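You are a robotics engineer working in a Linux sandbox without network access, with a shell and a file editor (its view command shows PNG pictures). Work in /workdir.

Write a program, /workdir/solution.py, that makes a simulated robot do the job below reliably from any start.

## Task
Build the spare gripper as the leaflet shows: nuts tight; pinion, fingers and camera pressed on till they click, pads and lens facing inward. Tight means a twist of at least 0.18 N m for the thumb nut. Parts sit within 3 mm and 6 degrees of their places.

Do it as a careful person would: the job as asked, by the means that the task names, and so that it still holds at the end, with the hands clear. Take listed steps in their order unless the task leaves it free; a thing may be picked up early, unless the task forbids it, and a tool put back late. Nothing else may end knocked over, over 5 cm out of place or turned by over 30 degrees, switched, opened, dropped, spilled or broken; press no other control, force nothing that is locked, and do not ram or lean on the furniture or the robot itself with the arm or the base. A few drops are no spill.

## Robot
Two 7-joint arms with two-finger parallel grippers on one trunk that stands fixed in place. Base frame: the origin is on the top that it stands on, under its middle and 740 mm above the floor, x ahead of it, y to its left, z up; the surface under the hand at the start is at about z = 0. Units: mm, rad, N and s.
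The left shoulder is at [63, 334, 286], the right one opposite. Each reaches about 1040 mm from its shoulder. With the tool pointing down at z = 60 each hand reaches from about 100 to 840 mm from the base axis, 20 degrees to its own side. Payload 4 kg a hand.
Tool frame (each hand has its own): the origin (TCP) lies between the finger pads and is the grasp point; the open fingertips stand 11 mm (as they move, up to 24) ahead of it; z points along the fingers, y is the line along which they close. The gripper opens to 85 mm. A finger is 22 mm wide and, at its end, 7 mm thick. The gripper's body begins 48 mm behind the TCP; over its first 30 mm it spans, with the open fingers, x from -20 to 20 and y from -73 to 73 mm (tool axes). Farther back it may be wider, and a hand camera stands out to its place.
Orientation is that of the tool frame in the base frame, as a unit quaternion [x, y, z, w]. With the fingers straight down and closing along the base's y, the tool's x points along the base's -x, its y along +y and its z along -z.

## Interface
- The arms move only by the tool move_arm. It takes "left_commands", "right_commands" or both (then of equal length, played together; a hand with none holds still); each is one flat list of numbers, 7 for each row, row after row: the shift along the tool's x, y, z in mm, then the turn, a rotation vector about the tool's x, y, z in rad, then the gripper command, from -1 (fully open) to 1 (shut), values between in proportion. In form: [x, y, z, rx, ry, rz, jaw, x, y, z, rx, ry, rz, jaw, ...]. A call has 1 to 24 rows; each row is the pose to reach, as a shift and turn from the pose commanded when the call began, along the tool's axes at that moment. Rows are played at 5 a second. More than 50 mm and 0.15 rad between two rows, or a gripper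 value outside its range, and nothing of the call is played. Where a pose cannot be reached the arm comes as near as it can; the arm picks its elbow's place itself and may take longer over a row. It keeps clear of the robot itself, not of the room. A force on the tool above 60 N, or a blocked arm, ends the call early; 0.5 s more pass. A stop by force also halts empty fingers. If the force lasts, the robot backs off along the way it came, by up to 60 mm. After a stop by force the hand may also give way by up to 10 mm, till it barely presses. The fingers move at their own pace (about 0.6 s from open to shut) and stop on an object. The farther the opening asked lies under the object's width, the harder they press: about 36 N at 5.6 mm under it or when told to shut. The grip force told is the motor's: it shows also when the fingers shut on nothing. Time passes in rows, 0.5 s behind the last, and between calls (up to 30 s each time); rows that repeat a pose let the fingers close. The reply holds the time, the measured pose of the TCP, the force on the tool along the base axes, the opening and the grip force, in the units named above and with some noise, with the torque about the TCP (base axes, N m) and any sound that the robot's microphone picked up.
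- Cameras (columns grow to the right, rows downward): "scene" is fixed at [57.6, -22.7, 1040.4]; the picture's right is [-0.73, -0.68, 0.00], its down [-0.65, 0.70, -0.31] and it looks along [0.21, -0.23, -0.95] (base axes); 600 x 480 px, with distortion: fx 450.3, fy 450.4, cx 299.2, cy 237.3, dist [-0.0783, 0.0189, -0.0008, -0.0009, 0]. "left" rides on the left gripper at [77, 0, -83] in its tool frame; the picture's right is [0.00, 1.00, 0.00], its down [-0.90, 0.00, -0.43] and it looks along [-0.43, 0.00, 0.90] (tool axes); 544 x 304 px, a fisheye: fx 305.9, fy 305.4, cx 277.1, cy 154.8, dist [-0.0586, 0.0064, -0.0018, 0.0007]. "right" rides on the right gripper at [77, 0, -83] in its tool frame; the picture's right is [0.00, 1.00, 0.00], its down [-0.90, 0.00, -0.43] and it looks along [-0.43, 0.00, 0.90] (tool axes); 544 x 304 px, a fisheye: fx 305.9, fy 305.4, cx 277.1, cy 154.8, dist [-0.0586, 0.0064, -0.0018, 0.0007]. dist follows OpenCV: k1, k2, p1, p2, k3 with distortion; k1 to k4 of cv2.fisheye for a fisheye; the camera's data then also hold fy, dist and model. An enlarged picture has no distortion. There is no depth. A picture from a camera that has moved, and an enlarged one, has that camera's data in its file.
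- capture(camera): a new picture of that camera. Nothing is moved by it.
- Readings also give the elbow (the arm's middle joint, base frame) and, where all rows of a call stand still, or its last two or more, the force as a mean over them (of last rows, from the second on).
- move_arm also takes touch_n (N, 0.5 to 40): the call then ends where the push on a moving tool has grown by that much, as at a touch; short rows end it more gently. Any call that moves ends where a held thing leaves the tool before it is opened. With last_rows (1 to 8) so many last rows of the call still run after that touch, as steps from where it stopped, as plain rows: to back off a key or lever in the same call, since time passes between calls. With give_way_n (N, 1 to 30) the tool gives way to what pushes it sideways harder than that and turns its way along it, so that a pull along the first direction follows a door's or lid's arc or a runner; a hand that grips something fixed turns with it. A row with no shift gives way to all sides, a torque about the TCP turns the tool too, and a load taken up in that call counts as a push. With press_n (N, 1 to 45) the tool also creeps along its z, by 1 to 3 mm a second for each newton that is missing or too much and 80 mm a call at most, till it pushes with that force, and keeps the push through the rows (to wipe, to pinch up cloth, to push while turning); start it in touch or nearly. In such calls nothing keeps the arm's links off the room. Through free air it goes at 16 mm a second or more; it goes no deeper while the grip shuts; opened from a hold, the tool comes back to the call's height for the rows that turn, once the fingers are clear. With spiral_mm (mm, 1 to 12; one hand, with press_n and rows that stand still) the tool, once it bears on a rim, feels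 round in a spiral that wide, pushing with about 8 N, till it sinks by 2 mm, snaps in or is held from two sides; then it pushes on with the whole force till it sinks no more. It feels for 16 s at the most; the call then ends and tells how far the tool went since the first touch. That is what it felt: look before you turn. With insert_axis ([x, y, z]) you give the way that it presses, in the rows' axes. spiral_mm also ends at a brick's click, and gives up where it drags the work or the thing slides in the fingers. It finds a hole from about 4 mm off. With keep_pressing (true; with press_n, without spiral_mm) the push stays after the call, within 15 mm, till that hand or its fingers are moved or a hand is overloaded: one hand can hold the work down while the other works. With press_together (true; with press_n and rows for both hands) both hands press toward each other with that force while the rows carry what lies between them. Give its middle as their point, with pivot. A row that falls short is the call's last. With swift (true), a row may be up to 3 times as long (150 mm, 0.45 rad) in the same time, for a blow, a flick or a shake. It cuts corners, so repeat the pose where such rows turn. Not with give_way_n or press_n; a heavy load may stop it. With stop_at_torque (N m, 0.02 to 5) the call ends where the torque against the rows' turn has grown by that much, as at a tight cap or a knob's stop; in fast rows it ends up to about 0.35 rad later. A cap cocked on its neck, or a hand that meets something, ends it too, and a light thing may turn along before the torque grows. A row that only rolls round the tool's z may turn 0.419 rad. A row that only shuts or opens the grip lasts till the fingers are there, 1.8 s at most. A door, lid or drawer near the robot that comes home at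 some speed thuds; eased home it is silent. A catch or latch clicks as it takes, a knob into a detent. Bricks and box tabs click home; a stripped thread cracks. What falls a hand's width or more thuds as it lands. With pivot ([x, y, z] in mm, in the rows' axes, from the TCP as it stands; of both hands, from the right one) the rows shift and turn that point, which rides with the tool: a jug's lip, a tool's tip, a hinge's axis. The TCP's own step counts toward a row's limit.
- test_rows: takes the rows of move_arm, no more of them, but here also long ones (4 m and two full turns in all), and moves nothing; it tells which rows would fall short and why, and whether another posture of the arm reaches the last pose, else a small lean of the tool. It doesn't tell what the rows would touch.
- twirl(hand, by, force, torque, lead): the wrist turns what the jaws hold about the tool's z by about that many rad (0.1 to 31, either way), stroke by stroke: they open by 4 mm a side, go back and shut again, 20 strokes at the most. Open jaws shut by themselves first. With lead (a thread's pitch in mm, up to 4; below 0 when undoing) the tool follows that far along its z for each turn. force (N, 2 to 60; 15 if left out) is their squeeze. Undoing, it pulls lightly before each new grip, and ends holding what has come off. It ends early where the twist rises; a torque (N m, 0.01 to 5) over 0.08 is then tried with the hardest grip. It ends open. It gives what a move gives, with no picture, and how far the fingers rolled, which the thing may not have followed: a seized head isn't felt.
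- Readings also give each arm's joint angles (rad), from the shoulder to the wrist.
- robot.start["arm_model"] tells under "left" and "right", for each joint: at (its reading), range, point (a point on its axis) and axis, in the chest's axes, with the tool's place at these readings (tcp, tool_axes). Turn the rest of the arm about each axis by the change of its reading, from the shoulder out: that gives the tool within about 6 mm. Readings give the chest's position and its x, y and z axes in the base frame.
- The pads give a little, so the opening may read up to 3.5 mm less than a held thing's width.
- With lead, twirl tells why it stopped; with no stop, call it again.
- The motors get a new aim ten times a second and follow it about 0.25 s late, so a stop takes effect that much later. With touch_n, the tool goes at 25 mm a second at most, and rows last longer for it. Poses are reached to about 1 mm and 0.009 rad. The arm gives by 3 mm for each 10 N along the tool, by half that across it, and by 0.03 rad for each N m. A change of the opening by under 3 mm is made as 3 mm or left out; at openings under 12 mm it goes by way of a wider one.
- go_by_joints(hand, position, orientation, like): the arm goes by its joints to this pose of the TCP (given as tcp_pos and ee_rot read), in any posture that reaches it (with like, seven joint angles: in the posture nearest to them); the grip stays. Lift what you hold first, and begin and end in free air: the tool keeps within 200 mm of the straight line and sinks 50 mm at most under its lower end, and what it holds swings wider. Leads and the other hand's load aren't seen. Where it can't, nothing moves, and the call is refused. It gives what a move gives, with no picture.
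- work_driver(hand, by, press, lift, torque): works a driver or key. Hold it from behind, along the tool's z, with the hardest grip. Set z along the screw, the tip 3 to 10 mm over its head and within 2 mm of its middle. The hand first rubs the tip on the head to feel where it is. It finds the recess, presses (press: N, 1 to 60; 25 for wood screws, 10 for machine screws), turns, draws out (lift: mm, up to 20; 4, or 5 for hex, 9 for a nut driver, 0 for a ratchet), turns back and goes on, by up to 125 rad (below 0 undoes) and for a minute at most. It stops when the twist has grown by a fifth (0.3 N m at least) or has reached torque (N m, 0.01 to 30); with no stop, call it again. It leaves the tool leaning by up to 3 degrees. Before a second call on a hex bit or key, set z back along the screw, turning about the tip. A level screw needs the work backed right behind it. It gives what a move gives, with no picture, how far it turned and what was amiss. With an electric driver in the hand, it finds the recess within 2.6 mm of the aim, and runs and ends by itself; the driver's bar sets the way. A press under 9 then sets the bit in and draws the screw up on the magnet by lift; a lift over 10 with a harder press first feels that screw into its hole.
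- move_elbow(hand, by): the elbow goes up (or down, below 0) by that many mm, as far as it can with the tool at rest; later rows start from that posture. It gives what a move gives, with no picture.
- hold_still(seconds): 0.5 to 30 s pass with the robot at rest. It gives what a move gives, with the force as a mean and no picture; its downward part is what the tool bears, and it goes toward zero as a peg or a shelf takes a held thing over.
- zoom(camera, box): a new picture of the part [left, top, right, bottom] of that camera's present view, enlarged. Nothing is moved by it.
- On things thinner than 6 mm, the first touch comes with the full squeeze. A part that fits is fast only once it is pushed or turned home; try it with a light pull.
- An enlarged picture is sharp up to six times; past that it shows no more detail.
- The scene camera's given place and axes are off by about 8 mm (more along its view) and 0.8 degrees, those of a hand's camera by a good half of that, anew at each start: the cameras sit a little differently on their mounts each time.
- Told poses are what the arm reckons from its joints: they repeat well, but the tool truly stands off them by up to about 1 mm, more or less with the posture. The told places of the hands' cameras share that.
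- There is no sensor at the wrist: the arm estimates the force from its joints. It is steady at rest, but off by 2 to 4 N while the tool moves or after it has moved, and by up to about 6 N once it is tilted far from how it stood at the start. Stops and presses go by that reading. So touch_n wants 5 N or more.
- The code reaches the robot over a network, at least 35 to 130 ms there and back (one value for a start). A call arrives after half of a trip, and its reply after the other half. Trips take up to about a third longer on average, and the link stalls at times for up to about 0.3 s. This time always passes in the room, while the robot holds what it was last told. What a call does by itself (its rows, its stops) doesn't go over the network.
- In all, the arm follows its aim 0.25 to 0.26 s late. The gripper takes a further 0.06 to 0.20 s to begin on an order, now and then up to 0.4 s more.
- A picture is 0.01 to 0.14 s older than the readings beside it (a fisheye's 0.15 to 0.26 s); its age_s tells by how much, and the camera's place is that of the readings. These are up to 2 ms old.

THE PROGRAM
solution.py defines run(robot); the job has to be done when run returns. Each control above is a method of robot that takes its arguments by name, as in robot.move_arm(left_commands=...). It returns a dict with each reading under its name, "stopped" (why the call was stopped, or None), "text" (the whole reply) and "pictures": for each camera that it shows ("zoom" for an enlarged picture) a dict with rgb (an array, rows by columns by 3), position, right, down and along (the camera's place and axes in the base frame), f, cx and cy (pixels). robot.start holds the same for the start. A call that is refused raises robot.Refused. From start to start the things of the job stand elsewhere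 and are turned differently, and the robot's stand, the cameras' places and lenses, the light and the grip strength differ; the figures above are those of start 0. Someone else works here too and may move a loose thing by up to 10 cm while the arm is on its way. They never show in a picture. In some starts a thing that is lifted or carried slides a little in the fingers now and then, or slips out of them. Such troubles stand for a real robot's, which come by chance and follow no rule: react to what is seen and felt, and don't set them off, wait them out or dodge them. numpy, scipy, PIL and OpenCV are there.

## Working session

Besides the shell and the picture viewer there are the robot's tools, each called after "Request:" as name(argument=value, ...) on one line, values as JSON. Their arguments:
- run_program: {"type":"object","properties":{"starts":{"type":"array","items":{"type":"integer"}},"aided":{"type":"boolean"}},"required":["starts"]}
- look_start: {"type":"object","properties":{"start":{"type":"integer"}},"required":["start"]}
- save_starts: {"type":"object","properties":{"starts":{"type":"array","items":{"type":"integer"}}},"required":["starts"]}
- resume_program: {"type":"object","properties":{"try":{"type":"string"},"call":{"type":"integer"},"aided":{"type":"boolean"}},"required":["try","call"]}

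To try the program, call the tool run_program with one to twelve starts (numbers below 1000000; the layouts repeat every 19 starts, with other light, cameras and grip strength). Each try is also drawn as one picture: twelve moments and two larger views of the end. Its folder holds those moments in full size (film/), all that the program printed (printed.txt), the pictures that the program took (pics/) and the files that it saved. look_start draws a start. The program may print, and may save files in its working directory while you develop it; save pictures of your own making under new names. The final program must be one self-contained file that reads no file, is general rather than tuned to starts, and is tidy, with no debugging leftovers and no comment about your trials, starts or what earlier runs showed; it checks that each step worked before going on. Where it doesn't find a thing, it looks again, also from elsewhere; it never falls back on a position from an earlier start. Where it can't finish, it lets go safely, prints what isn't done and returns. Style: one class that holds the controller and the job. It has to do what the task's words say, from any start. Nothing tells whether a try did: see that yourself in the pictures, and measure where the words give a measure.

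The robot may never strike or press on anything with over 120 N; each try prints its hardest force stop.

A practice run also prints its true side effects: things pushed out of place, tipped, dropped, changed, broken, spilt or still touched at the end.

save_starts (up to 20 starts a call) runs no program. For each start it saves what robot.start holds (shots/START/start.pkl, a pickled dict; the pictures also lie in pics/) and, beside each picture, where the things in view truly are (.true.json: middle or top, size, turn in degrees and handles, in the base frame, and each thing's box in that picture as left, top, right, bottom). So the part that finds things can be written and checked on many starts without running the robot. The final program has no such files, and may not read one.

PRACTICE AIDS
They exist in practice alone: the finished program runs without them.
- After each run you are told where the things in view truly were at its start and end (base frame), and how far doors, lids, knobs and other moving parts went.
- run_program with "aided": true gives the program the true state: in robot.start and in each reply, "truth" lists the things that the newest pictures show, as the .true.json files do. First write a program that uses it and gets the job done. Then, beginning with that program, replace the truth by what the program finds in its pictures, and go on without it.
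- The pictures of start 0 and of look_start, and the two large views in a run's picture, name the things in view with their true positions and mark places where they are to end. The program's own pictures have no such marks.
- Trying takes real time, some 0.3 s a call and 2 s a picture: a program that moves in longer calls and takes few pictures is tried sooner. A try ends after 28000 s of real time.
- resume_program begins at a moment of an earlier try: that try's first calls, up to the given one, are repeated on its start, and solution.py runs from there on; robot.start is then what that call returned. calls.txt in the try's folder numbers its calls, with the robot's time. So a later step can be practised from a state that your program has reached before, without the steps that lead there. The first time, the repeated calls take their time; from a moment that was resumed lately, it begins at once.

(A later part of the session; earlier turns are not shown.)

```bash
cd /workdir; cat src/e_job.py
```

```text
# ---------------------------------------------------------------- grips

@lru_cache(maxsize=None)
def grips(name):
    """The ways to hold a kind of part: the tool's pose in the part's frame, the width, and a cost."""
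    kind, found = KINDS[name], {}
    for order, place in enumerate(kind.holds):
        for (rank, skew, depth), pitch, side in itertools.product(place.offsets, np.arange(-180, 180, 7.5), (0, 180)):
            T = place.T @ turn(Y, pitch) @ shift(skew, 0, depth - tip(place.width)) @ turn(Z, side)
            x, y, z = apply(inverse(T), kind.form.beads).T
            bite = np.minimum(tip(place.width) - z, 13 - np.abs(x))[np.abs(np.abs(y) - place.width / 2) < 1].max()
            key = min(map(tuple, (np.array(kind.alike) @ T).round(1).reshape(-1, 16)))
            if bite > 4 and key not in found:
                cost = 0.3 * order + 4 * place.spare + 0.25 * rank + abs(skew) / 25 + 0.1 * max(9 - bite, 0) ** 2
                clear = apart(hand_shape(place.width + 4), T, [Record(form=kind.form, T=np.eye(4))]) > 0.5
                found[key] = clear and Record(T=T, width=place.width, cost=cost)
    return [grip for grip in found.values() if grip]


def lean(T):
    """Degrees by which a tool leans from pointing straight down."""
    return float(np.degrees(np.arccos(np.clip(-T[2, 2], -1, 1))))


def upward(T):
    """The direction nearest to straight up in which open jaws slide off what stands between them."""
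    return unit(Z - T[2, 1] * T[:3, 1])


def lean_cost(T, weight):
    return weight * lean(T) * (1 + lean(T) / 50)


def among(thing, things):
    return any(thing is other for other in things)


def clash(a, b):
    """Whether two parts would lie in each other."""
    return np.linalg.norm(apply(a.T, a.form.middle) - apply(b.T, b.form.middle)) < 10 or apart(a.form, a.T, [b]) < -4


def upright(kind, T):
    """How nearly a part stands the right way up, from -1 to 1."""
    return max((T @ same)[2, 2] for same in kind.alike)


HANDS = ("left", "right")
OTHER = {"left": "right", "right": "left"}
LOW_THINGS = Record(form=shape([(box(-1200, 1200, -1200, 1200, -50, 36), "unknown")]), T=np.eye(4))
CARRYING_SPACE = box(-300, 460, -190, 240, 0, 200)
FUNNEL = lathe([(28, 8), (45, 15), (35, 45), (70, 45), (45, 100), (95, 100), (60, 200), (140, 200)], sides=12)
OPEN = 85.0
MARGIN = 14.0
MOST_LEAN = 62.0
TIGHT_TORQUE = 0.35
ATTEMPTS = 8
FAIR_SHARE = 0.64
LOOSE = 3.0
TAKE_SPREAD, SPREAD = 12, 7
LIFT = 20.0
TAKE_WEIGHT, PUT_WEIGHT, PUT_WEIGHTS, REGRIP_COST = 0.02, 0.045, {"nut": 0.08, "pinion": 0.06}, 2.5
LOOKS = ((0, 0), (-25, 0), (20, 0), (-50, 0), (-10, 28), (-10, -28))


class GripperBuilder:
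    """Controls both arms and builds the gripper. A step that goes wrong raises RuntimeError and is tried anew."""

    def __init__(self, robot):
        self.robot = robot
        self.now = dict(robot.start)
        chest = pose(self.now["chest position"], np.array(self.now["chest axes"]).T)
        self.arms = {hand: make_arm(self.now["arm_model"][hand], chest) for hand in HANDS}
        self.aim = {hand: self.tool(hand) for hand in HANDS}
        self.opening = dict.fromkeys(HANDS, OPEN)
        self.lenses = {hand: make_view(self.now["pictures"][hand]) for hand in HANDS}
        self.mount = dict.fromkeys(HANDS, CAMERA_PLACE)
        self.table = {hand: bluest(self.lenses[hand]) for hand in HANDS}
        self.stand = [Record(form=form, T=np.eye(4)) for form in MAST]
        self.stand += [Record(form=PEDESTAL, T=shift(*arm.shoulder[:2])) for arm in self.arms.values()]
        self.floors = []
        self.bounds = []
        self.fixed = []
        self.parts = []
        self.housing = None
        self.site = None
        self.rest = {}
        self.hand = "right"
        self.load = None
        self.way = None
        self.lost_at = np.zeros(3)
        self.placed = {}
        self.begun = None
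        self.misfits = 0
        self.failed = []
        self.shunned = []
        self.clicked = False
        self.troubled = False
        self.chance = np.random.default_rng(0)

    # ------------------------------------------------------------ readings and plain moves

    def call(self, control, **arguments):
        try:
            reply = getattr(self.robot, control)(**arguments)
        except self.robot.Refused as refusal:
            raise RuntimeError(f"{control} was refused: {refusal}") from None
        self.now.update(reply)
        for sound in re.findall(r"snap|click|pop", "".join(re.findall(r"heard:.*", reply["text"]))):
            self.clicked = sound != "pop"
        return reply

    def tool(self, hand=None):
        hand = hand or self.hand
        return pose(self.now[hand + "_tcp_pos"], Rotation.from_quat(self.now[hand + "_ee_rot"]).as_matrix())

    def joints(self, hand=None):
        return np.array(self.now[(hand or self.hand) + "_joint angles"])

    def width(self):
        return self.now[self.hand + "_width"]

    def rows(self, poses):
        """The rows that lead the working hand through poses."""
        back, jaw = inverse(self.aim[self.hand]), 1 - 2 * self.opening[self.hand] / OPEN
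        return {self.hand + "_commands": [float(v) for T in poses for v in (*twist_of(back @ T), jaw)]}

    def play(self, poses, **options):
        """Plays poses as one call; tells whether the hand came to the last one."""
        reply = self.call("move_arm", **self.rows(poses), **options)
        far, turned = gap(self.tool(), poses[-1])
        followed = not reply["stopped"] and "press_n" not in options and far < 6 and turned < 8
        self.aim[self.hand] = poses[-1] if followed else self.tool()
        return followed and far < 2.5 and turned < 1.5

    def line(self, goals, step):
        """Poses along straight lines to a goal, or through several."""
        poses = [self.aim[self.hand]]
        for goal in np.reshape(goals, (-1, 4, 4)):
            start = poses[-1]
            whole = twist_of(inverse(start) @ goal)
            count = int(max(np.linalg.norm(whole[:3]) / step, np.linalg.norm(whole[3:]) / 0.12)) + 1
            poses += [start @ twist(whole * k / count) for k in range(1, count + 1)]
        return poses[1:]

    def glide(self, goals, step=25.0, **options):
        """Moves the tool straight to a pose, or through several; tells whether it came there."""
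        poses = self.line(goals, step)
        return all(self.play(poses[k:k + 24], **options) for k in range(0, len(poses), 24))

    def set_jaws(self, opening):
        self.opening[self.hand] = float(np.clip(opening, 0, OPEN))
        self.call("move_arm", **self.rows([self.aim[self.hand]]))

    # ------------------------------------------------------------ keeping clear

    def things(self, *without):
        """All that stands on the bench, as far as it is known."""
        skipped = without + ((self.load.part,) if self.load else ())
        return [thing for thing in self.bounds + self.fixed + self.parts if not among(thing, skipped)]

    def room(self, hand, q, things, load=None, whole=True):
        """For rows of joint angles, the narrowest gap round the arm; only with `whole` is the hand held off things."""
        arm, other = self.arms[hand], OTHER[hand]
        things = things + [LOW_THINGS] if whole else things
        centres, radii = ball_centres(arm, q), arm.radii
        if load:
            carried = apply(inverse(load.grip), load.part.kind.balls)
            T = tool_poses(arm, q)
            centres = np.concatenate([centres, carried @ T[:, :3, :3].transpose(0, 2, 1) + T[:, None, :3, 3]], 1)
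            radii = np.r_[radii, np.full(len(carried), load.part.kind.ball_radius)]
        gaps, end = np.full(centres.shape[:2], 80.0), None if whole else len(ARM_BALLS)
        for group, part in ((things + self.stand[:-2], slice(0, end)), (self.stand[-2:], slice(3, end))):
            for thing in group:
                room = clearance(thing.form, thing.T, centres[:, part], 110) - radii[part]
                gaps[:, part] = np.minimum(gaps[:, part], room)
        others = ball_centres(self.arms[other], self.rest.get(other, self.joints(other))[None])[0]
        between = np.linalg.norm(centres[:, :, None] - others, axis=3) - radii[:, None] - arm.radii - 15
        own = np.linalg.norm(centres[:, 9:, None] - centres[:, None, :2], axis=3) - radii[9:, None] - radii[:2]
        return np.minimum(gaps.min(1), np.minimum(between.min((1, 2)), own.min((1, 2))))

    def route(self, hand, goal):
        """Postures through which an arm goes to a goal on straight lines of its joints, with its elbow up.

        A part is carried low and well inside the bench's rim; that space widens only while no way is found in it.
        """
        arm, start, things = self.arms[hand], self.joints(hand), self.things()
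        load = self.load if hand == self.hand else None
        ends, slack = np.array([start, goal]), 20.0
        at_ends, most_turn = self.room(hand, ends, things, load) - 2, max(*elbow_turn(arm, ends) + 10, 70)

        def over_bench(q):
            return apply(inverse(self.site), tool_poses(arm, q)[:, :3, 3])

        def astray(q):
            space, spots = np.r_[CARRYING_SPACE, over_bench(ends)], over_bench(q)
            outside = np.maximum(space.min(0) - spots, spots - space.max(0)).max(1) > slack
            return outside & bool(load) | (elbow_turn(arm, q) > most_turn)

        def advance(a, b):
            q = np.linspace(a, b, 3 + int(np.abs(b - a) @ [18, 18, 14, 14, 9, 9, 3]))
            need = np.minimum((at_ends + 45 * np.abs(q[:, None] - ends)[..., :6].max(2)).min(1), MARGIN)
            need[astray(q)] = np.inf
            for k in range(0, len(q), 20):
                blocked = np.flatnonzero(self.room(hand, q[k:k + 20], things, load) <= need[k:k + 20])
                if len(blocked):
                    return q[int(0.7 * (k + blocked[0]))]
            return b

        def shortened(path):
            onward = next(k for k in range(len(path) - 1, 0, -1) if k == 1 or advance(path[0], path[k]) is path[k])
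            return [path[onward]] + (shortened(path[onward:]) if onward < len(path) - 1 else [])

        if advance(start, goal) is goal:
            return [goal]
        trees = [[start]], [[goal]]
        for spread in (0.2, 0.35, 0.5) + (0.8, 0.4, 1.2) * 30:
            shares = np.clip(self.chance.uniform(-0.2, 1.2, (1000, 1)), 0, 1)
            vias = start + (goal - start) * shares + spread * self.chance.normal(size=(1000, 7))
            tools = tool_poses(arm, vias)
            vias = vias[(leeway(arm, vias) > 0).all(1) & (vias[:, 3] > 0.4) & ~astray(vias)
                        & (tools[:, 2, 2] < 0) & (tools[:, 2, 3] < 620)][:100]
            vias = vias[self.room(hand, vias, things, load) > 2 * MARGIN] if len(vias) else vias
            for via in sorted(vias, key=lambda v: np.linalg.norm(v - start) + np.linalg.norm(v - goal))[:20]:
                for tree in trees:
                    path = min(tree, key=lambda p: np.abs(p[-1] - via) @ [3, 3, 2, 2, 1, 1, 0.4] + 0.3 * len(p))
                    tree.append(path + [advance(path[-1], via)])
                there, back = (tree[-1] for tree in trees)
                if advance(there[-1], back[-1]) is back[-1]:
                    return shortened(there + back[::-1])
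            slack *= 1.06
        raise RuntimeError(f"no free way for the {hand} arm")

    def swing(self, hand, goal, T=None):
        """Turns an arm's joints to a posture, in pieces where the tool would stray far from the straight line."""
        start, arm = self.joints(hand), self.arms[hand]
        poses = tool_poses(arm, np.linspace(start, goal, 13))
        track, T = poses[:, :3, 3], poses[-1] if T is None else T
        stray = np.linalg.norm(track - np.linspace(track[0], track[-1], 13), axis=1).max()
        if stray < 130 and track[:, 2].min() > track[[0, -1], 2].min() - 30:
            try:
                reply = self.call("go_by_joints", hand=hand, position=T[:3, 3].tolist(), like=goal.tolist(),
                                  orientation=Rotation.from_matrix(T[:3, :3]).as_quat().tolist())
            except RuntimeError:
                if np.abs(goal - start).max() > 0.45:
                    reply = None
                elif self.glide(T):
                    return
                else:
                    raise
            if reply:
                arrived = not reply["stopped"] and gap(self.tool(hand), T)[0] < 3
                self.aim[hand] = T if arrived else self.tool(hand)
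                if not arrived or unlike(arm, self.joints(hand), goal):
                    raise RuntimeError(f"the {hand} arm did not come to its posture (stopped: {reply['stopped']})")
                return
        self.swing(hand, (start + goal) / 2)
        self.swing(hand, goal, T)

    def park(self, hand):
        """Takes an arm to its rest, round the other arm as that stands now."""
        rests, self.rest = self.rest, {}
        try:
            self.travel(hand, rests[hand])
        finally:
            self.rest = rests

    def travel(self, hand, goal, T=None):
        """Takes an arm to a posture round all that is known, after the other arm has gone to its rest."""
        other = OTHER[hand]
        for idle in (self.hand, OTHER[self.hand]):
            if self.rest and unlike(self.arms[other], self.joints(other), self.rest[other]):
                self.park(idle)
        self.hand, self.way = hand, None
        self.shunned.append(goal)
        for via in self.route(hand, goal)[:-1]:
            self.swing(hand, via)
        self.swing(hand, goal, T)
        self.shunned.pop()

    def effort(self, hand, q):
        """What it costs to take an arm to each of these postures."""
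        turning = np.abs(q - self.joints(hand)) * [1, 1, 1, 1, 1, 1, 0.5]
        shunned = sum(5 * (np.abs(q - other).max(1) < 0.7) for other in self.shunned)
        return strain(self.arms[hand], q) + 0.4 * turning.max(1) + 1.5 * (hand != self.hand) + shunned

    def choose_rests(self):
        """Picks a posture for each idle arm, high and turned away from the work."""
        rests = {}
        for hand, arm in self.arms.items():
            spots = [shift(*arm.shoulder[:2], 420) @ turn(Z, azimuth) @ shift(x=reach) @ OVER
                     for azimuth in range(-150, 151, 15) for reach in (210, 300)]
            q = np.concatenate([postures(arm, T) for T in spots])
            centres = ball_centres(arm, q)[..., :2]
            off_work = np.linalg.norm(centres - self.housing.T[:2, 3], axis=2)[:, 4:].min(1)
            off_other = np.linalg.norm(centres - self.arms[OTHER[hand]].shoulder[:2], axis=2).min(1)
            cost = strain(arm, q) - np.minimum(off_work, 520) / 80 - np.minimum(off_other, 620) / 80
            rests[hand] = q[np.where(self.room(hand, q, self.things()) > 40, cost, np.inf).argmin()]
        self.rest = rests

    # ------------------------------------------------------------ pictures

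    def shoot(self, points=None, border=6.0):
        """A picture of the working hand's camera, enlarged round points if they are given."""
        hand, lens = self.hand, self.lenses[self.hand]
        if points is None:
            picture = self.call("capture", camera=hand)["pictures"][hand]
        else:
            lens.T = self.tool() @ self.mount[hand]
            pixels = np.clip(project(lens, points), 0, lens.size)
            half = np.clip(np.ptp(pixels, axis=0).max() / 2 + border, 46, lens.size[1] / 2)
            centre = np.clip((pixels.min(0) + pixels.max(0)) / 2, half, lens.size - half)
            corners = np.r_[centre - half, centre + half].round().tolist()
            picture = self.call("zoom", camera=hand, box=corners)["pictures"]["zoom"]
        view = make_view(picture)
        view.tool = pose(self.tool()[:3, 3], view.told[:3, :3] @ CAMERA_TURN.T)
        view.T = view.tool @ self.mount[hand]
        view.hand, view.width, view.joints = hand, self.width(), {h: self.joints(h) for h in HANDS}
        view.blinds = [(hand_shape(round(self.width())), view.tool)]
        return view

    def sight_pads(self):
        """Pictures of the hand's own pads at several openings, each with the pad's pose in the tool's frame."""
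        sights = []
        for opening, groups in ((25, [(0, 1)]), (55, [(0, 1)]), (OPEN, [(0,), (1,)])):
            self.set_jaws(opening)
            self.settle()
            pad = shape(pad_solids(self.width()))
            for group in groups:
                sides = [(np.eye(4), HALF)[k] for k in group]
                tips = [apply(side, pad.corners[pad.corners[:, 2] > 0]) for side in sides]
                view = self.shoot(apply(self.tool(), np.concatenate(tips)), 40)
                place = shift(y=view.width / 2, z=tip(view.width))
                sights += [Record(**{**vars(view), "blinds": [], "pad": side @ place}) for side in sides]
        return sights

    def calibrate(self, hand):
        """Finds the camera's true place on the hand; where that is in doubt, also against another background."""
        self.hand = hand
        mount, share = fit_mount(self.sight_pads())
        for _ in range(2):
            if share < FAIR_SHARE:
                self.glide(shift(z=25) @ self.aim[hand] @ turn(Z, -50 * np.sign(self.joints()[6])))
                mount, share = max((mount, share), fit_mount(self.sight_pads()), key=lambda fit: fit[1])
        self.mount[hand] = mount

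    def go_look(self, points, distance, earlier=(), without=()):
        """Takes a hand to where its camera has a free view of points, from another side than the earlier views."""
        target, things, choices = points.mean(0), self.things(), []
        blinds = self.blinds(*without)
        for yaw, (pitch, roll) in itertools.product(range(0, 360, 30), LOOKS):
            R = turn(Z, yaw) @ turn(Y, pitch) @ turn(X, roll) @ OVER
            for far in (distance, 1.5 * distance):
                T = shift(*target) @ R @ shift(*-apply(CAMERA_PLACE, [0, -0.04 * far, far]))
                eye = T @ CAMERA_PLACE
                alike = max([1 - angle(eye[:3, 2], target - view.T[:3, 3]) / 50 for view in earlier] + [0])
                choices.append((12 * alike + 2 * (far > distance) + abs(angle(eye[:3, 2], -Z) - 30) / 25, T))
        best = Record(cost=np.inf)
        for cost, T in sorted(choices, key=lambda choice: choice[0]):
            if cost > best.cost:
                break
            cost += 12 * hidden(Record(T=T @ CAMERA_PLACE), points, blinds).mean()
            for hand in [self.hand] if self.load else HANDS:
                q = postures(self.arms[hand], T)
                q = q[cost + self.effort(hand, q) < best.cost]
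                q = q[self.room(hand, q, things, self.load) > MARGIN + 6] if len(q) else q
                if len(q):
                    costs = cost + self.effort(hand, q)
                    best = Record(cost=costs.min(), hand=hand, q=q[costs.argmin()], T=T)
        if best.cost == np.inf:
            raise RuntimeError("no place to look from")
        self.travel(best.hand, best.q, best.T)

    def blinds(self, *without):
        """The shapes and poses of all that may hide something from a camera."""
        return [(thing.form, thing.T) for thing in self.things(*without, *self.bounds) + self.stand]

    # ------------------------------------------------------------ planning a grip

    def hand_room(self, T, width, things):
        """The narrowest gap round the hand at a pose; the robot keeps some way off itself."""
        hand = hand_shape(round(width))
        return min(apart(hand, T, things), apart(hand, T, self.stand, 9) - 3)

    def access(self, hand, T, width, spread, things, load=None, slants=(0,)):
        """How a hand comes to a tool pose, from above or else aslant; None if it can't.

        The way leads from a pose to hover at, with the arm's postures there and their costs, over two nearer ones.
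        """
        arm, up = self.arms[hand], upward(T)
        aloft = all(apart(hand_shape(round(opening)), T, self.floors, 1) > 0.3 for opening in {width, width + spread})
        low = postures(arm, T) if aloft else []
        if not len(low) or self.hand_room(T, width + spread, things) < 0.5:
            return None
        low, over = low[self.room(hand, low, things, whole=False) > 8], shift(*LIFT * up) @ T
        least = min(self.hand_room(T, width, things), self.hand_room(T, width + spread, things) + 0.5,
                    self.hand_room(over, width + spread, things) + 0.5)
        shunned = sum(4 * (h == hand) * max(1 - np.dot(gap(T, P), (1 / 60, 1 / 40)), 0) for h, P in self.failed)
        cramped = None
        for slant in slants:
            out, narrowest, before, costs = apply(turn(T[:3, 1], slant), up), least, low, strain(arm, low)
            for distance in (35, 55, 80, 110, 145, 185, 225) if not slant or out @ T[:3, 2] < -0.6 else ():
                hover = shift(*distance * out) @ over
                narrowest = min(narrowest, self.hand_room(hover, width + spread, things) + 0.5)
                q = postures(arm, hover)
                if narrowest < 1 or not len(q) or not len(before):
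                    break
                if load and apart(load.part.form, hover @ inverse(load.grip), self.stand + things * bool(slant)) < 2:
                    break
                change = np.abs(q[:, None] - before).max(2)
                costs = np.where(change < 0.7, costs + change, np.inf).min(1)
                room = np.where(costs < np.inf, self.room(hand, q, things, load), -np.inf)
                good = room > (MARGIN + 2 if room.max() > MARGIN + 2 else 5)
                if good.any():
                    total = (costs + strain(arm, q))[good] / 2 + 0.3 * max(4 - narrowest, 0) + shunned + abs(slant) / 60
                    total += np.maximum(MARGIN + 2 - room[good], 0) / 4
                    way = Record(hand=hand, T=T, over=over, near=shift(*35 * out) @ over, hover=hover, q=q[good],
                                 costs=total, cost=total.min())
                    if room.max() > MARGIN + 2:
                        return way
                    cramped = cramped if cramped and cramped.cost < way.cost else way
                going = (costs < np.inf) & (self.room(hand, q, things, whole=False) > 8)
                before, costs = q[going], costs[going]
        return cramped

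    def ways(self, hand, part, grip, place, taking, weight):
        """All ways for a hand that takes or puts a part at a pose, one for each like turn of the part."""
        found, things, load = [], self.things(part), Record(part=part, grip=grip.T)
        spread, slants = (TAKE_SPREAD, (0, 35, -35)) if taking else (SPREAD, (0,))
        for same in part.kind.alike:
            T = place @ same @ grip.T
            way = lean(T) < MOST_LEAN and self.access(hand, T, grip.width, spread, things, load, slants)
            if way:
                found.append(Record(**vars(way), same=same, total=way.cost + lean_cost(T, weight)))
        return found

    def transfer(self, part, source, target, weight, known, limit=np.inf):
        """The cheapest way under a limit for one hand to take a part from one pose to another, or None."""
        def ends(hand, number, place, taking, weight):
            key = (hand, number, place.tobytes(), taking)
            if key not in known:
                known[key] = self.ways(hand, part, choices[number], place, taking, weight)
            return known[key]

        def least_leans(place):
            ups = (place @ np.array(part.kind.alike))[:, 2, :3]
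            return np.degrees(np.arccos(np.clip(-ups @ np.array([g.T[:3, 2] for g in choices]).T, -1, 1))).min(0)

        choices, best = grips(part.kind.name), None
        leans = np.array([least_leans(source), least_leans(target)])
        bounds = [g.cost for g in choices] + [TAKE_WEIGHT, weight] @ (leans * (1 + leans / 50))
        for number in np.argsort(bounds):
            if bounds[number] + 0.9 > limit:
                break
            for hand in HANDS if leans[:, number].max() < MOST_LEAN else ():
                takes = ends(hand, number, source, True, TAKE_WEIGHT)
                for take, put in itertools.product(takes, ends(hand, number, target, False, weight) if takes else ()):
                    turned = angle(take.T[:3, 0], put.T[:3, 0]) / 150
                    cost = choices[number].cost + take.total + put.total + turned + 0.7 * (hand != self.hand)
                    if cost < limit:
                        limit, best = cost, Record(cost=cost, grip=choices[number], take=take, put=put, target=target)
        return best

    def free_spots(self, part):
        """Level places with room to set a part down, spread over the work area, the handiest first."""
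        x, y = np.mgrid[-320:400:20, -240:220:20].reshape(2, -1)
        on_mat = inset(MAT, x, y)
        spots = apply(self.housing.T, np.c_[x, y, np.where(on_mat > 0, MAT_TOP, 0)])
        room = np.min([clearance(thing.form, thing.T, spots + 7 * Z, 150) - part.form.radius
                       for thing in self.things(part) + self.stand], 0)
        reach = np.array([np.linalg.norm(spots - arm.shoulder * [1, 1, 0], axis=1) for arm in self.arms.values()])
        cost = np.abs(reach - 430).min(0) / 100 + np.hypot(x, y) / 200 - np.minimum(room, 70) / 25
        cost += sum(3 * (np.linalg.norm(spots - T[:3, 3], axis=1) < 70) for _, T in self.failed)
        chosen = []
        for k in np.argsort(cost):
            if room[k] > 25 and abs(on_mat[k]) > part.form.radius + 4:
                if all(np.linalg.norm(spots[k] - other) > 110 for other in chosen):
                    chosen.append(spots[k])
        return chosen[:6]

    def places(self, part, spots, rest):
        """Poses in which a part may rest on these spots, lined up with the housing."""
        period = part.kind.period if abs(rest[2, 2]) > 0.99 else 360
        return [shift(*spot) @ turn(Z, heading(self.site) + yaw) @ rest
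                for spot in spots for yaw in np.arange(0, period, 45)]

    def plan(self, part, target):
        """How to take a part next: straight to its target, or to a spot where it can be gripped better; or None."""
        known, weight, spots = {}, PUT_WEIGHTS.get(part.kind.name, PUT_WEIGHT), self.free_spots(part)
        best = self.transfer(part, part.T, target, weight, known)
        limit, spare = best.cost - REGRIP_COST - 3 * part.regrips if best else np.inf, None
        if limit < 5:
            return best
        for rest, drop in itertools.product(rests(part.kind.name), (0, 4)):
            gain = upright(part.kind, rest) - upright(part.kind, part.T)
            if gain <= -0.5 or gain >= 0.5 and drop:
                continue
            for place in self.places(part, spots, rest):
                first = self.transfer(part, part.T, shift(z=drop) @ place, TAKE_WEIGHT, known, limit - 1)
                second = first and self.transfer(part, place, target, weight, known, limit - first.cost)
                if second:
                    best, limit = first, first.cost + second.cost - 0.3
                elif gain > 0.5 or part.regrips < 2:
                    spare = spare or first
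            if best:
                return best
        return spare

    def hover(self, way, opening=None):
        """Goes to where a way down begins, sets the jaws, and makes sure that the arm can follow it."""
        self.failed.append((way.hand, way.T))
        q = way.q[(way.costs + self.effort(way.hand, way.q) - strain(self.arms[way.hand], way.q)).argmin()]
        self.travel(way.hand, q, way.hover)
        self.way = way
        if opening is not None:
            self.set_jaws(opening)
        if not self.reachable(self.line([way.over, way.T], 25)):
            raise RuntimeError("the arm cannot follow the way down")

    def reachable(self, poses):
        return not any("fall short" in key for key in self.call("test_rows", **self.rows(poses)))
```

```bash
cd /workdir; cat src/ef_look.py; cat src/cc_find.py
```

```text
    # ------------------------------------------------------------ finding the bench and the parts

    def settle(self):
        self.call("hold_still", seconds=0.5)

    def refine(self, thing, T, views, slack, schedule):
        """A thing's pose as pictures show it, with the share of its edges that they bear out."""
        blinds = self.blinds(thing)
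        if self.load:
            blinds.append((self.load.part.form, self.tool() @ inverse(self.load.grip)))
        return fit_pose(thing.kind.look if hasattr(thing, "kind") else thing.form, T, views, slack, schedule, blinds)

    def flipped(self, part, T, views):
        """Fits of a part in the poses that may be mistaken for this one."""
        return [self.refine(part, T @ flip, views, [4, 4, 4, 6, 6, 6], (2, 1, 0.7, 0.4)) for flip in part.kind.flips]

    def inspect(self, points, distance, without, views=(), count=2):
        """Adds pictures of some points, each from another side."""
        views = list(views)
        for _ in range(count):
            self.go_look(points, distance, views, without)
            self.settle()
            views.append(self.shoot(points, 25))
        return views

    def lay_out(self, frame, keep_out, doubt=0.0):
        """Takes the bench to stand round a pose of the housing, with a space that the arms keep out of."""
        self.housing, self.site = Record(form=HOUSING, T=frame), frame
        self.floors = [Record(form=form, T=frame) for form in FLOORS]
        self.bounds = [Record(form=form, T=frame @ shift(-doubt, -doubt)) for form in WALLS]
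        self.bounds.append(Record(form=shape([(keep_out, "unknown")]), T=frame))
        self.fixed = [self.housing] + [Record(form=form, T=frame) for form in FITTINGS + [RAILS]]

    def find_kit(self):
        """Finds the housing and the leaflet, at first from high above all that stands on the bench."""
        views = [make_view(picture) for picture in self.robot.start["pictures"].values()]
        close, everywhere = [], box(-1200, 600, -400, 600, 0, 265)
        for _ in range(5):
            self.lay_out(find_bench(views + close), everywhere, 45)
            self.choose_rests()
            self.go_look(apply(self.site, HOUSING.corners), 430, close, (self.housing,))
            self.settle()
            close.append(self.shoot())
            fit = find_housing(close[-1], self.site, self.blinds(self.housing))
            if fit.share > 0.68:
                break
        else:
            raise RuntimeError("the housing was not found")
        self.lay_out(fit.T, box(-360, 380, 210, 560, 0, 270))
        views = []
        for _ in range(3):
            self.go_look(apply(self.site, slab(-150, 150, 250, 330, 0)), 430, views)
            self.settle()
            views.append(self.shoot())
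            leaflet = find_leaflet(close + views, self.site)
            if leaflet.share > 0.62 and leaflet.length > 900:
                self.bounds.pop()
                self.fixed.append(Record(form=ROUND_LEAFLET, T=leaflet.T))
                break
        views = self.inspect(apply(self.site, HOUSING.corners), 300, (self.housing,))
        fit = self.refine(self.housing, self.site, views, [3, 3, 2, 0.1, 0.1, 2], (4, 3, 2, 1, 0.6))
        self.site = self.housing.T = fit.T
        self.choose_rests()

    def lay_flat(self, view, without=()):
        """Masks all known things in a picture and takes the table's tone from the rest; gives its top view."""
        limbs = [(LIMB, shift(*centre)) for hand, q in view.joints.items()
                 for centre in ball_centres(self.arms[hand], q[None])[0, :7 if hand == view.hand else None]]
        blinds = [(form, T) for form, T in self.blinds(*without) if form is not RAILS]
        view.mask, view.table = shadow_mask(view, view.blinds + limbs + blinds), self.table[view.hand]
        eye, ray = view.T[:3, 3], view.T[:3, :3] @ np.r_[(view.size / 2 - view.centre) / view.f, 1]
        centre, half = apply(inverse(self.site), eye - ray * eye[2] / ray[2]), min(eye[2] * 300 / view.f[0], 320)
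        view.table = self.table[view.hand] = table_tone(top_view(view, self.site, centre, half, 4), view.table)
        return top_view(view, self.site, centre, half, 2)

    def identify(self, kinds, views, near, spread, without=()):
        """Fits of these kinds of part to what pictures show about a point, the likeliest first."""
        fits = []
        for view in views:
            self.lay_flat(view, without)
        for kind in kinds:
            for floor in kind.floors:
                found = recognise(kind, views, self.site, np.r_[near[:2], floor], spread, self.blinds(*without))
                fits += [Record(**vars(fit), kind=kind) for fit in found]
        return sorted(fits, key=merit, reverse=True)

    def loose(self, kind):
        return [part for part in self.parts if part.kind is kind and not among(part, self.placed.values())]

    def lacking(self, kinds):
        """Whether fewer parts of one of these kinds are known than the leaflet needs."""
        return any(sum(part.kind is kind for part in self.parts) < sum(step.kind is kind for step in STEPS)
                   for kind in kinds)

    def forget(self, part):
        self.parts = [other for other in self.parts if other is not part]
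        self.lost_at = apply(part.T, part.form.middle)

    def spot_parts(self, view):
        """Adds the parts that a wide picture shows and that aren't known yet; gives the points that it has shown."""
        tried = []
        while True:
            top = self.lay_flat(view)
            patches = [patch for patch in blobs(top, 2) if self.lacking(patch.kinds)
                       and all(np.linalg.norm(patch.points.mean(0) - centre) > 12 for centre in tried)]
            if not patches:
                return top.points[ndimage.minimum_filter(within(view, project(view, top.points)), 15) & top.known]
            patch = max(patches, key=lambda patch: len(patch.points))
            tried.append(patch.points.mean(0))
            close = self.shoot(patch.points, 20)
            near = tried[-1] + (view.T[:3, 3] - tried[-1]) * 12 / view.T[2, 3]
            spread = 15 + np.linalg.norm(patch.points - tried[-1], axis=1).max() / 2
            fits = self.identify(patch.kinds, [close], near, spread)
            if fits and fits[0].share > FAIR_SHARE + 0.06:
                part = Record(kind=fits[0].kind, form=fits[0].kind.form, T=fits[0].T, regrips=0, tries=0)
                if not any(other.kind is part.kind and clash(part, other) for other in self.parts):
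                    self.parts.append(part)

    def survey(self, kinds, near):
        """Looks over the bench, beginning near a point, till all parts of these kinds are known."""
        x, y = np.mgrid[-440:480:20, -320:380:20].reshape(2, -1)
        cells = apply(self.site, np.c_[x, y, np.full(len(x), 8)])
        cells = cells[np.min([clearance(thing.form, thing.T, cells, 20) for thing in self.fixed + self.stand], 0) > 10]
        around = np.linalg.norm(cells[:, None] - cells, axis=2) < 150
        looks, views = np.zeros(len(cells)), []
        while self.lacking(kinds) and len(views) < 20:
            patch = around[(around @ (np.exp(-np.linalg.norm(cells - near, axis=1) / 200) * 0.08 ** looks)).argmax()]
            earlier = [view for view in views if within(view, project(view, cells[patch])).mean() > 0.6]
            self.go_look(cells[patch], 380, earlier)
            self.settle()
            views.append(self.shoot())
            seen = cKDTree(self.spot_parts(views[-1])).query(cells)[0] < 8
            looks += np.maximum(seen, 0.4 * patch)

    def locate(self, kind):
        """A loose part of a kind, measured from two sides, or from more where its pose is in doubt."""
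        for _ in range(4):
            self.survey([kind], self.lost_at)
            if not self.loose(kind):
                self.parts = list(self.placed.values())
                break
            part = min(self.loose(kind), key=lambda part: part.tries)
            views, points = [], apply(part.T, part.form.corners)
            for count in (2, 1):
                views = self.inspect(points, 190 + part.form.radius, (part,), views, count)
                fits = self.identify([part.kind], views, points.mean(0), 25, (part,))
                fits.append(self.refine(part, part.T, views, [4, 4, 4, 6, 6, 6], (4, 3, 2, 1, 0.7, 0.4)))
                fits += self.flipped(part, max(fits, key=merit).T, views)
                best, *others = distinct(part.kind, sorted(fits, key=merit, reverse=True), 20, 2)
                doubt = any(merit(fit) > 0.9 * merit(best) for fit in others)
                if best.share < 0.55 or best.share > FAIR_SHARE + 0.04 and not doubt:
                    break
            if best.share > FAIR_SHARE:
                part.T = best.T
                self.parts = [other for other in self.parts
                              if other is part or among(other, self.placed.values()) or not clash(part, other)]
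                return part
            self.forget(part)
        raise RuntimeError(f"no {kind.name} was found")
# ---------------------------------------------------------------- finding things by colour
# Tones are lightness, warmth and greenness: logarithms of colour ratios, counted from the bare table's.

TONES = np.array([[1 / 3, 1, -0.5], [1 / 3, 0, 1], [1 / 3, -1, -0.5]], np.float32)
MAT_TONES = ((MAT, (0.1, 0.47, 0.04)), (NEXT_MAT, (0.0, 0.25, 0.15)))
PAINTS = {"dark": ((-9, 0.05, -0.1), (-0.2, 0.36, 0.07)), "grey": ((-0.9, 0.1, -0.1), (0.4, 0.35, 0.07)),
          "steel": ((-0.7, 0.09, -0.1), (9, 0.39, 0.07)), "cream": ((-0.6, 0.2, -0.1), (9, 0.41, 0.07)),
          "brass": ((-9, 0.68, 0.12), (9, 9, 9)), "orange": ((-9, 0.75, -9), (9, 9, 0.14)),
          "blue": ((-9, -9, -9), (9, -0.12, 9)), "label": ((-9, 0.05, -0.1), (-0.9, 0.6, 0.09))}


def inset(rectangle, x, y):
    """How far points lie inside of a rectangle."""
    return np.minimum.reduce([x - rectangle[0], rectangle[1] - x, y - rectangle[2], rectangle[3] - y])


def bluest(view):
    """The tone of the bare table: that of the coolest large patch of a picture."""
    tones = cv2.resize(view.image, None, fx=1 / 6, fy=1 / 6, interpolation=cv2.INTER_AREA).reshape(-1, 3) @ TONES
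    return np.median(tones[tones[:, 1] < np.percentile(tones[:, 1], 5) + 0.1], 0)


def tones_at(view, points):
    """Lightness, warmth and greenness at rows of points; not a number where the picture doesn't show them."""
    pixels = project(view, points)
    tones = sample(cv2.GaussianBlur(view.image, (0, 0), 1.5), pixels) @ TONES - bluest(view)
    return np.moveaxis(np.where(within(view, pixels)[..., None], tones, np.nan), -1, 0)


def find_bench(views):
    """The housing's frame, roughly, from where the pictures show the table and the two mats."""
    ground = np.dstack([*np.meshgrid(*[np.arange(-1600, 1601, 10)] * 2), np.zeros((321, 321))])
    colours = 0
    for view in views:
        light, warmth, green = tones_at(view, ground)
        colours = colours + np.dstack([np.abs(warmth) < 0.09,
                                       (np.abs(warmth - 0.49) < 0.12) & (green < 0.1) & (light > -0.4),
                                       (np.abs(warmth - 0.26) < 0.14) & (green > 0.1)]).astype(np.float32)
    best, near = Record(score=-np.inf), ground[80:-80, 80:-80]
    for yaw in np.arange(0, 360, 2.5):
        x, y, _ = np.moveaxis(apply(turn(Z, -yaw), near), -1, 0)
        layout = np.select([inset(area, x, y)[..., None] > 0 for area in (MAT, NEXT_MAT, TABLE)],
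                           np.array([(-3, 3, -1), (-3, -1, 3), (1, -2, -1)]), np.array((-2, 0, -1)))
        scores = cv2.matchTemplate(np.minimum(colours, 1), layout.astype(np.float32), cv2.TM_CCORR)
        if scores.max() > best.score:
            best = Record(score=scores.max(), T=shift(*near.reshape(-1, 3)[scores.argmax()]) @ turn(Z, yaw))
    return best.T


def find_housing(view, frame, blinds):
    """Fits the housing to a picture, searching round a rough pose."""
    scale = view.f[0] / np.linalg.norm(frame[:3, 3] - view.T[:3, 3])
    edges, shifts, fits = edge_maps(view, 2.5 * scale), np.mgrid[-60:61:3, -60:61:3, 0:1].reshape(3, -1).T, []
    for yaw in range(-6, 7, 2):
        T = frame @ turn(Z, yaw)
        scores = edge_scores(view, edges, outline(HOUSING, T, view, blinds, 5 * scale), T, shifts)
        fits.append(fit_pose(HOUSING, shift(*shifts[scores.argmax()]) @ T, [view], [5, 5, 1, 0.1, 0.1, 2],
                             (5, 4, 3, 2, 1), blinds))
    return max(fits, key=merit)


def find_leaflet(views, frame):
    """Fits the leaflet that stands behind the kit, beginning where paper borders best on bare table."""
    up = np.linspace(0.05, 0.6, 8)[:, None] * [0, 133, 266] - [0, 97, 0]
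    border = np.r_[np.linspace((-195, -97, 0), (195, -97, 0), 20), up - 210 * X, up + 210 * X]
    outward = np.repeat([-Y, -X, X], (20, 8, 8), 0)
    poses = np.array([frame @ shift(x, y) @ turn(Z, yaw) for x in range(-200, 231, 12) for y in range(280, 481, 12)
                      for yaw in range(-20, 21, 4)])
    scores = 0
    for view in views:
        bare = [np.abs(tones_at(view, (border + side * outward) @ poses[:, :3, :3].transpose(0, 2, 1)
                                + poses[:, None, :3, 3])[1]) for side in (9, -9)]
        scores = scores + ((bare[0] < 0.1) & (bare[1] > 0.14)).sum(1)
    return fit_pose(LEAFLET, poses[scores.argmax()], views, [12, 12, 0.1, 0.1, 0.1, 4], (12, 6, 3, 2))


def shadow_mask(view, blinds):
    """The pixels that the (shape, pose) pairs cover."""
    mask = np.zeros(view.size[::-1], np.float32)
    for form, T in blinds:
        for beads in form.frames:
            points = apply(T, beads)
            pixels = project(view, points[(points - view.T[:3, 3]) @ view.T[:3, 2] > 32])
            if len(pixels) > 2:
                cv2.fillConvexPoly(mask, cv2.convexHull(pixels.round().astype(np.int32)), 1)
    return mask


def top_view(view, frame, centre, half, cell, height=3.0):
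    """A picture laid flat on a square of the bench, with what differs there from the bare bench."""
    steps = np.arange(-half, half + 1, cell)
    x, y = np.meshgrid(centre[0] + steps, centre[1] + steps)
    points = apply(frame, np.stack([x, y, np.full_like(x, height)], 2))
    pixels = project(view, points)
    scale = view.f[0] / np.linalg.norm(points[len(x) // 2, len(x) // 2] - view.T[:3, 3])
    tones = sample(cv2.GaussianBlur(view.image, (0, 0), max(0.5 * cell * scale, 0.5)), pixels) @ TONES - view.table
    seen = within(view, pixels, 1) & (sample(view.mask, pixels) < 0.01) & (inset(TABLE, x, y) > 8)
    bare, rim = np.zeros_like(tones), np.zeros_like(seen)
    for mat, tone in MAT_TONES:
        bare[inset(mat, x, y) > 0] = tone
        rim |= np.abs(inset(mat, x, y)) < 3 + 3 / scale
    odd = tones - bare
    sheen = cv2.medianBlur(np.clip(128 + 200 * odd[..., 1] * seen, 0, 255).astype(np.uint8), int(55 / cell) * 2 + 1)
    warmer = odd[..., 1] - np.clip((sheen - 128.0) / 200, -0.06, 0.1)
    strong = (tones[..., 1] > 0.7) | (tones[..., 1] < -0.15) | (tones[..., 0] < -0.85) | (tones[..., 0] > 0.55)
    return Record(x=x, y=y, points=points, tones=tones, odd=odd, known=seen & (strong | ~rim),
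                  thing=seen & (strong | ~rim & (np.abs(warmer) > 0.07)))


def table_tone(top, earlier):
    """The bare table's tone in a top view that counts from an earlier one; that stays if too little bench shows."""
    odd = top.odd[top.known]
    if len(odd) < 150:
        return earlier
    warmths = np.linspace(-0.5, 0.5, 51)
    alike = np.abs(odd[:, 1] - warmths[:, None]) < 0.05
    return earlier + np.median(odd[alike[alike.sum(1).argmax()]], 0)


def painted(top, paints):
    """Where a top view shows a thing of one of these paints."""
    ranges = [PAINTS[paint] for paint in paints if paint in PAINTS]
    return top.thing & np.any([((top.tones > low) & (top.tones < high)).all(2) for low, high in ranges], 0)


def blobs(top, cell):
    """Patches of a top view that may be parts, each with the kinds that its colour allows."""
    found, solid = [], np.ones((int(5 / cell) + 1,) * 2, np.uint8)
    for paints in (("brass",), ("orange",), ("blue",), ("dark", "grey", "steel", "cream")):
        labels, count = ndimage.label(cv2.morphologyEx(painted(top, paints).astype(np.uint8), cv2.MORPH_OPEN, solid))
        for label in np.flatnonzero(np.bincount(labels.ravel())[1:] * cell ** 2 > 110) + 1:
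            patch = labels == label
            kinds = [kind for kind in KINDS.values()
                     if kind.paint in paints and painted(top, [kind.paint])[patch].mean() > 0.2]
            found.append(Record(points=top.points[patch], kinds=kinds))
    return found


def match_outlines(kind, poses, views, tops, frame):
    """Slides the shadows of poses over top views; gives each one's best score and the pose moved to that place."""
    solids = [corners for corners, paint in kind.form.solids if paint != "hole"]
    ends, corners = np.cumsum([len(c) for c in solids])[:-1], np.concatenate(solids)
    found = []
    for T in poses:
        if kind.paint == "steel" and abs(T[2, 2]) > 0.6:  # Its sides mirror the bench, so only the upper face shows.
            body = solids[0]
            ends, corners = [], body[(body[:, 2] - body[:, 2].mean()) * T[2, 2] > 0]
        elif kind.paint == "steel":
            ends, corners = [], solids[0]
        score, pull, firmness = 0.0, np.zeros(3), np.diag([1e-4, 1e-4, 0.01])
        middle = apply(T, kind.form.middle)
        for view, top in zip(views, tops):
            eye, points = view.T[:3, 3], np.r_[apply(T, corners), [middle]]
            flat = eye + (points - eye) * ((top.points[0, 0, 2] - eye[2]) / (points[:, 2] - eye[2]))[:, None]
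            cells = apply(inverse(frame), flat)[:, :2] / top.cell
            cells -= cells.min(0)
            stamp = np.zeros(np.minimum(cells.max(0)[::-1].astype(int) + 2, top.x.shape), np.float32)
            for part in np.split((16 * cells[:-1]).astype(np.int32), ends):
                cv2.fillConvexPoly(stamp, cv2.convexHull(part), 1, shift=4)
            fits = cv2.matchTemplate(top.evidence, stamp, cv2.TM_CCORR)
            best = np.unravel_index(fits.argmax(), fits.shape)
            spot = top.points[0, 0] + frame[:3, :2] @ (cells[-1] + best[::-1]) * top.cell
            across = np.eye(3) - np.outer(unit(spot - eye), unit(spot - eye))
            score += fits[best] * top.cell ** 2
            pull += across @ (spot - middle)
            firmness += across
        found.append(Record(score=score, T=shift(*np.linalg.solve(firmness, pull)) @ T))
    return sorted(found, key=lambda guess: -guess.score)


def distinct(kind, guesses, degrees, count):
    """The first few guesses that are turned differently from each other."""
    kept = []
    for guess in guesses:
        if len(kept) < count and all(gap(nearest_alike(kind, guess.T, k.T), k.T)[1] > degrees for k in kept):
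            kept.append(guess)
    return kept


def merit(fit):
    """By how many mm a fit's edges are borne out more than by chance."""
    return (fit.share - 0.5) * fit.length


def recognise(kind, views, frame, near, spread, blinds):
    """Poses of a part that lies within `spread` of a point of the surface under it, the likeliest first."""
    form, cell, tops = kind.form, max(kind.form.radius / 30, 1.0), []
    for view in views:
        away = near - view.T[:3, 3]
        spot = apply(inverse(frame), near + away * min(form.radius / 2, 20) / -away[2])
        top = top_view(view, frame, spot, 1.4 * form.radius + spread, cell, near[2])
        own = painted(top, set(kind.look.paints))
        shaded = (-0.85 < top.odd[..., 0]) & (top.odd[..., 0] < -0.15) & (np.abs(top.odd[..., 1]) < 0.14)
        top.cell = cell
        top.evidence = np.select([own & shaded, own, top.thing, top.known], [0.2, 1, -0.1, -0.7]).astype(np.float32)
        tops.append(top)
    tilts = [turn(apply(turn(Z, azimuth), X), tilt) for azimuth in range(0, 360, 45) for tilt in (14, 28)]
    guesses = []
    for rest in rests(kind.name):
        period = kind.period if abs(rest[2, 2]) > 0.99 else 360
        yaws = np.linspace(0, period, int(period * form.radius / 350) + 1, endpoint=False)
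        poses = [shift(*near) @ turn(Z, yaw) @ rest for yaw in yaws]
        guesses.append(distinct(kind, match_outlines(kind, poses, views, tops, frame), 40, 2))
    upright, guesses = guesses[0][0], sorted(sum(guesses, []), key=lambda guess: -guess.score)
    leaning = []
    for guess in distinct(kind, [upright] + guesses, 1, 4):
        middle = shift(*apply(guess.T, form.middle))
        poses = [middle @ tilt @ inverse(middle) @ guess.T for tilt in tilts]
        leaning += match_outlines(kind, poses, views, tops, frame)[:2]
    guesses = distinct(kind, [upright] + guesses[:7] + leaning, 5, 16)
    guesses = [guess for guess in guesses if guess.score > 0.6 * max(g.score for g in guesses) > 0]
    scales = [view.f[0] / np.linalg.norm(near - view.T[:3, 3]) for view in views]
    maps = [edge_maps(view, 1.2 * scale) for view, scale in zip(views, scales)] if guesses else []
    shifts = np.mgrid[-6:6.1:1.5, -6:6.1:1.5, -4:4.1:2].reshape(3, -1).T
    fits = []
    for guess in guesses:
        scores = sum(edge_scores(view, edges, outline(kind.look, guess.T, view, blinds, 2.5 * scale), guess.T, shifts)
                     for view, edges, scale in zip(views, maps, scales))
        T = shift(*shifts[(scores * (1 - 0.01 * np.linalg.norm(shifts, axis=1))).argmax()]) @ guess.T
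        fits.append(fit_pose(kind.look, T, views, [8, 8, 6, 12, 12, 12], (3.5, 2, 1.2), blinds))
    fits = [fit_pose(kind.look, fit.T @ spin, views, [6, 6, 4, 8, 8, 8], (1.2, 0.7, 0.4), blinds)
            for fit in distinct(kind, sorted(fits, key=merit, reverse=True), 4, 4) for spin in spins(kind)]
    for fit in fits:
        inside = [(sample(shadow_mask(view, [(kind.look, fit.T)]), project(view, top.points)) > 0.5) & top.known
                  for view, top in zip(views, tops)]
        filled = sum((top.thing & cells).sum() for top, cells in zip(tops, inside)) / max(np.sum(inside), 1)
        beads = apply(fit.T, form.beads)
        shown = max((within(view, project(view, beads)) & ~hidden(view, beads, view.blinds + blinds)).mean()
                    for view in views)
        fit.share -= 0.7 * max((0.7 if kind.paint == "steel" else 0.87) - filled, 0) + max(0.6 - shown, 0)
    return distinct(kind, sorted(fits, key=merit, reverse=True), 20, 2)
```

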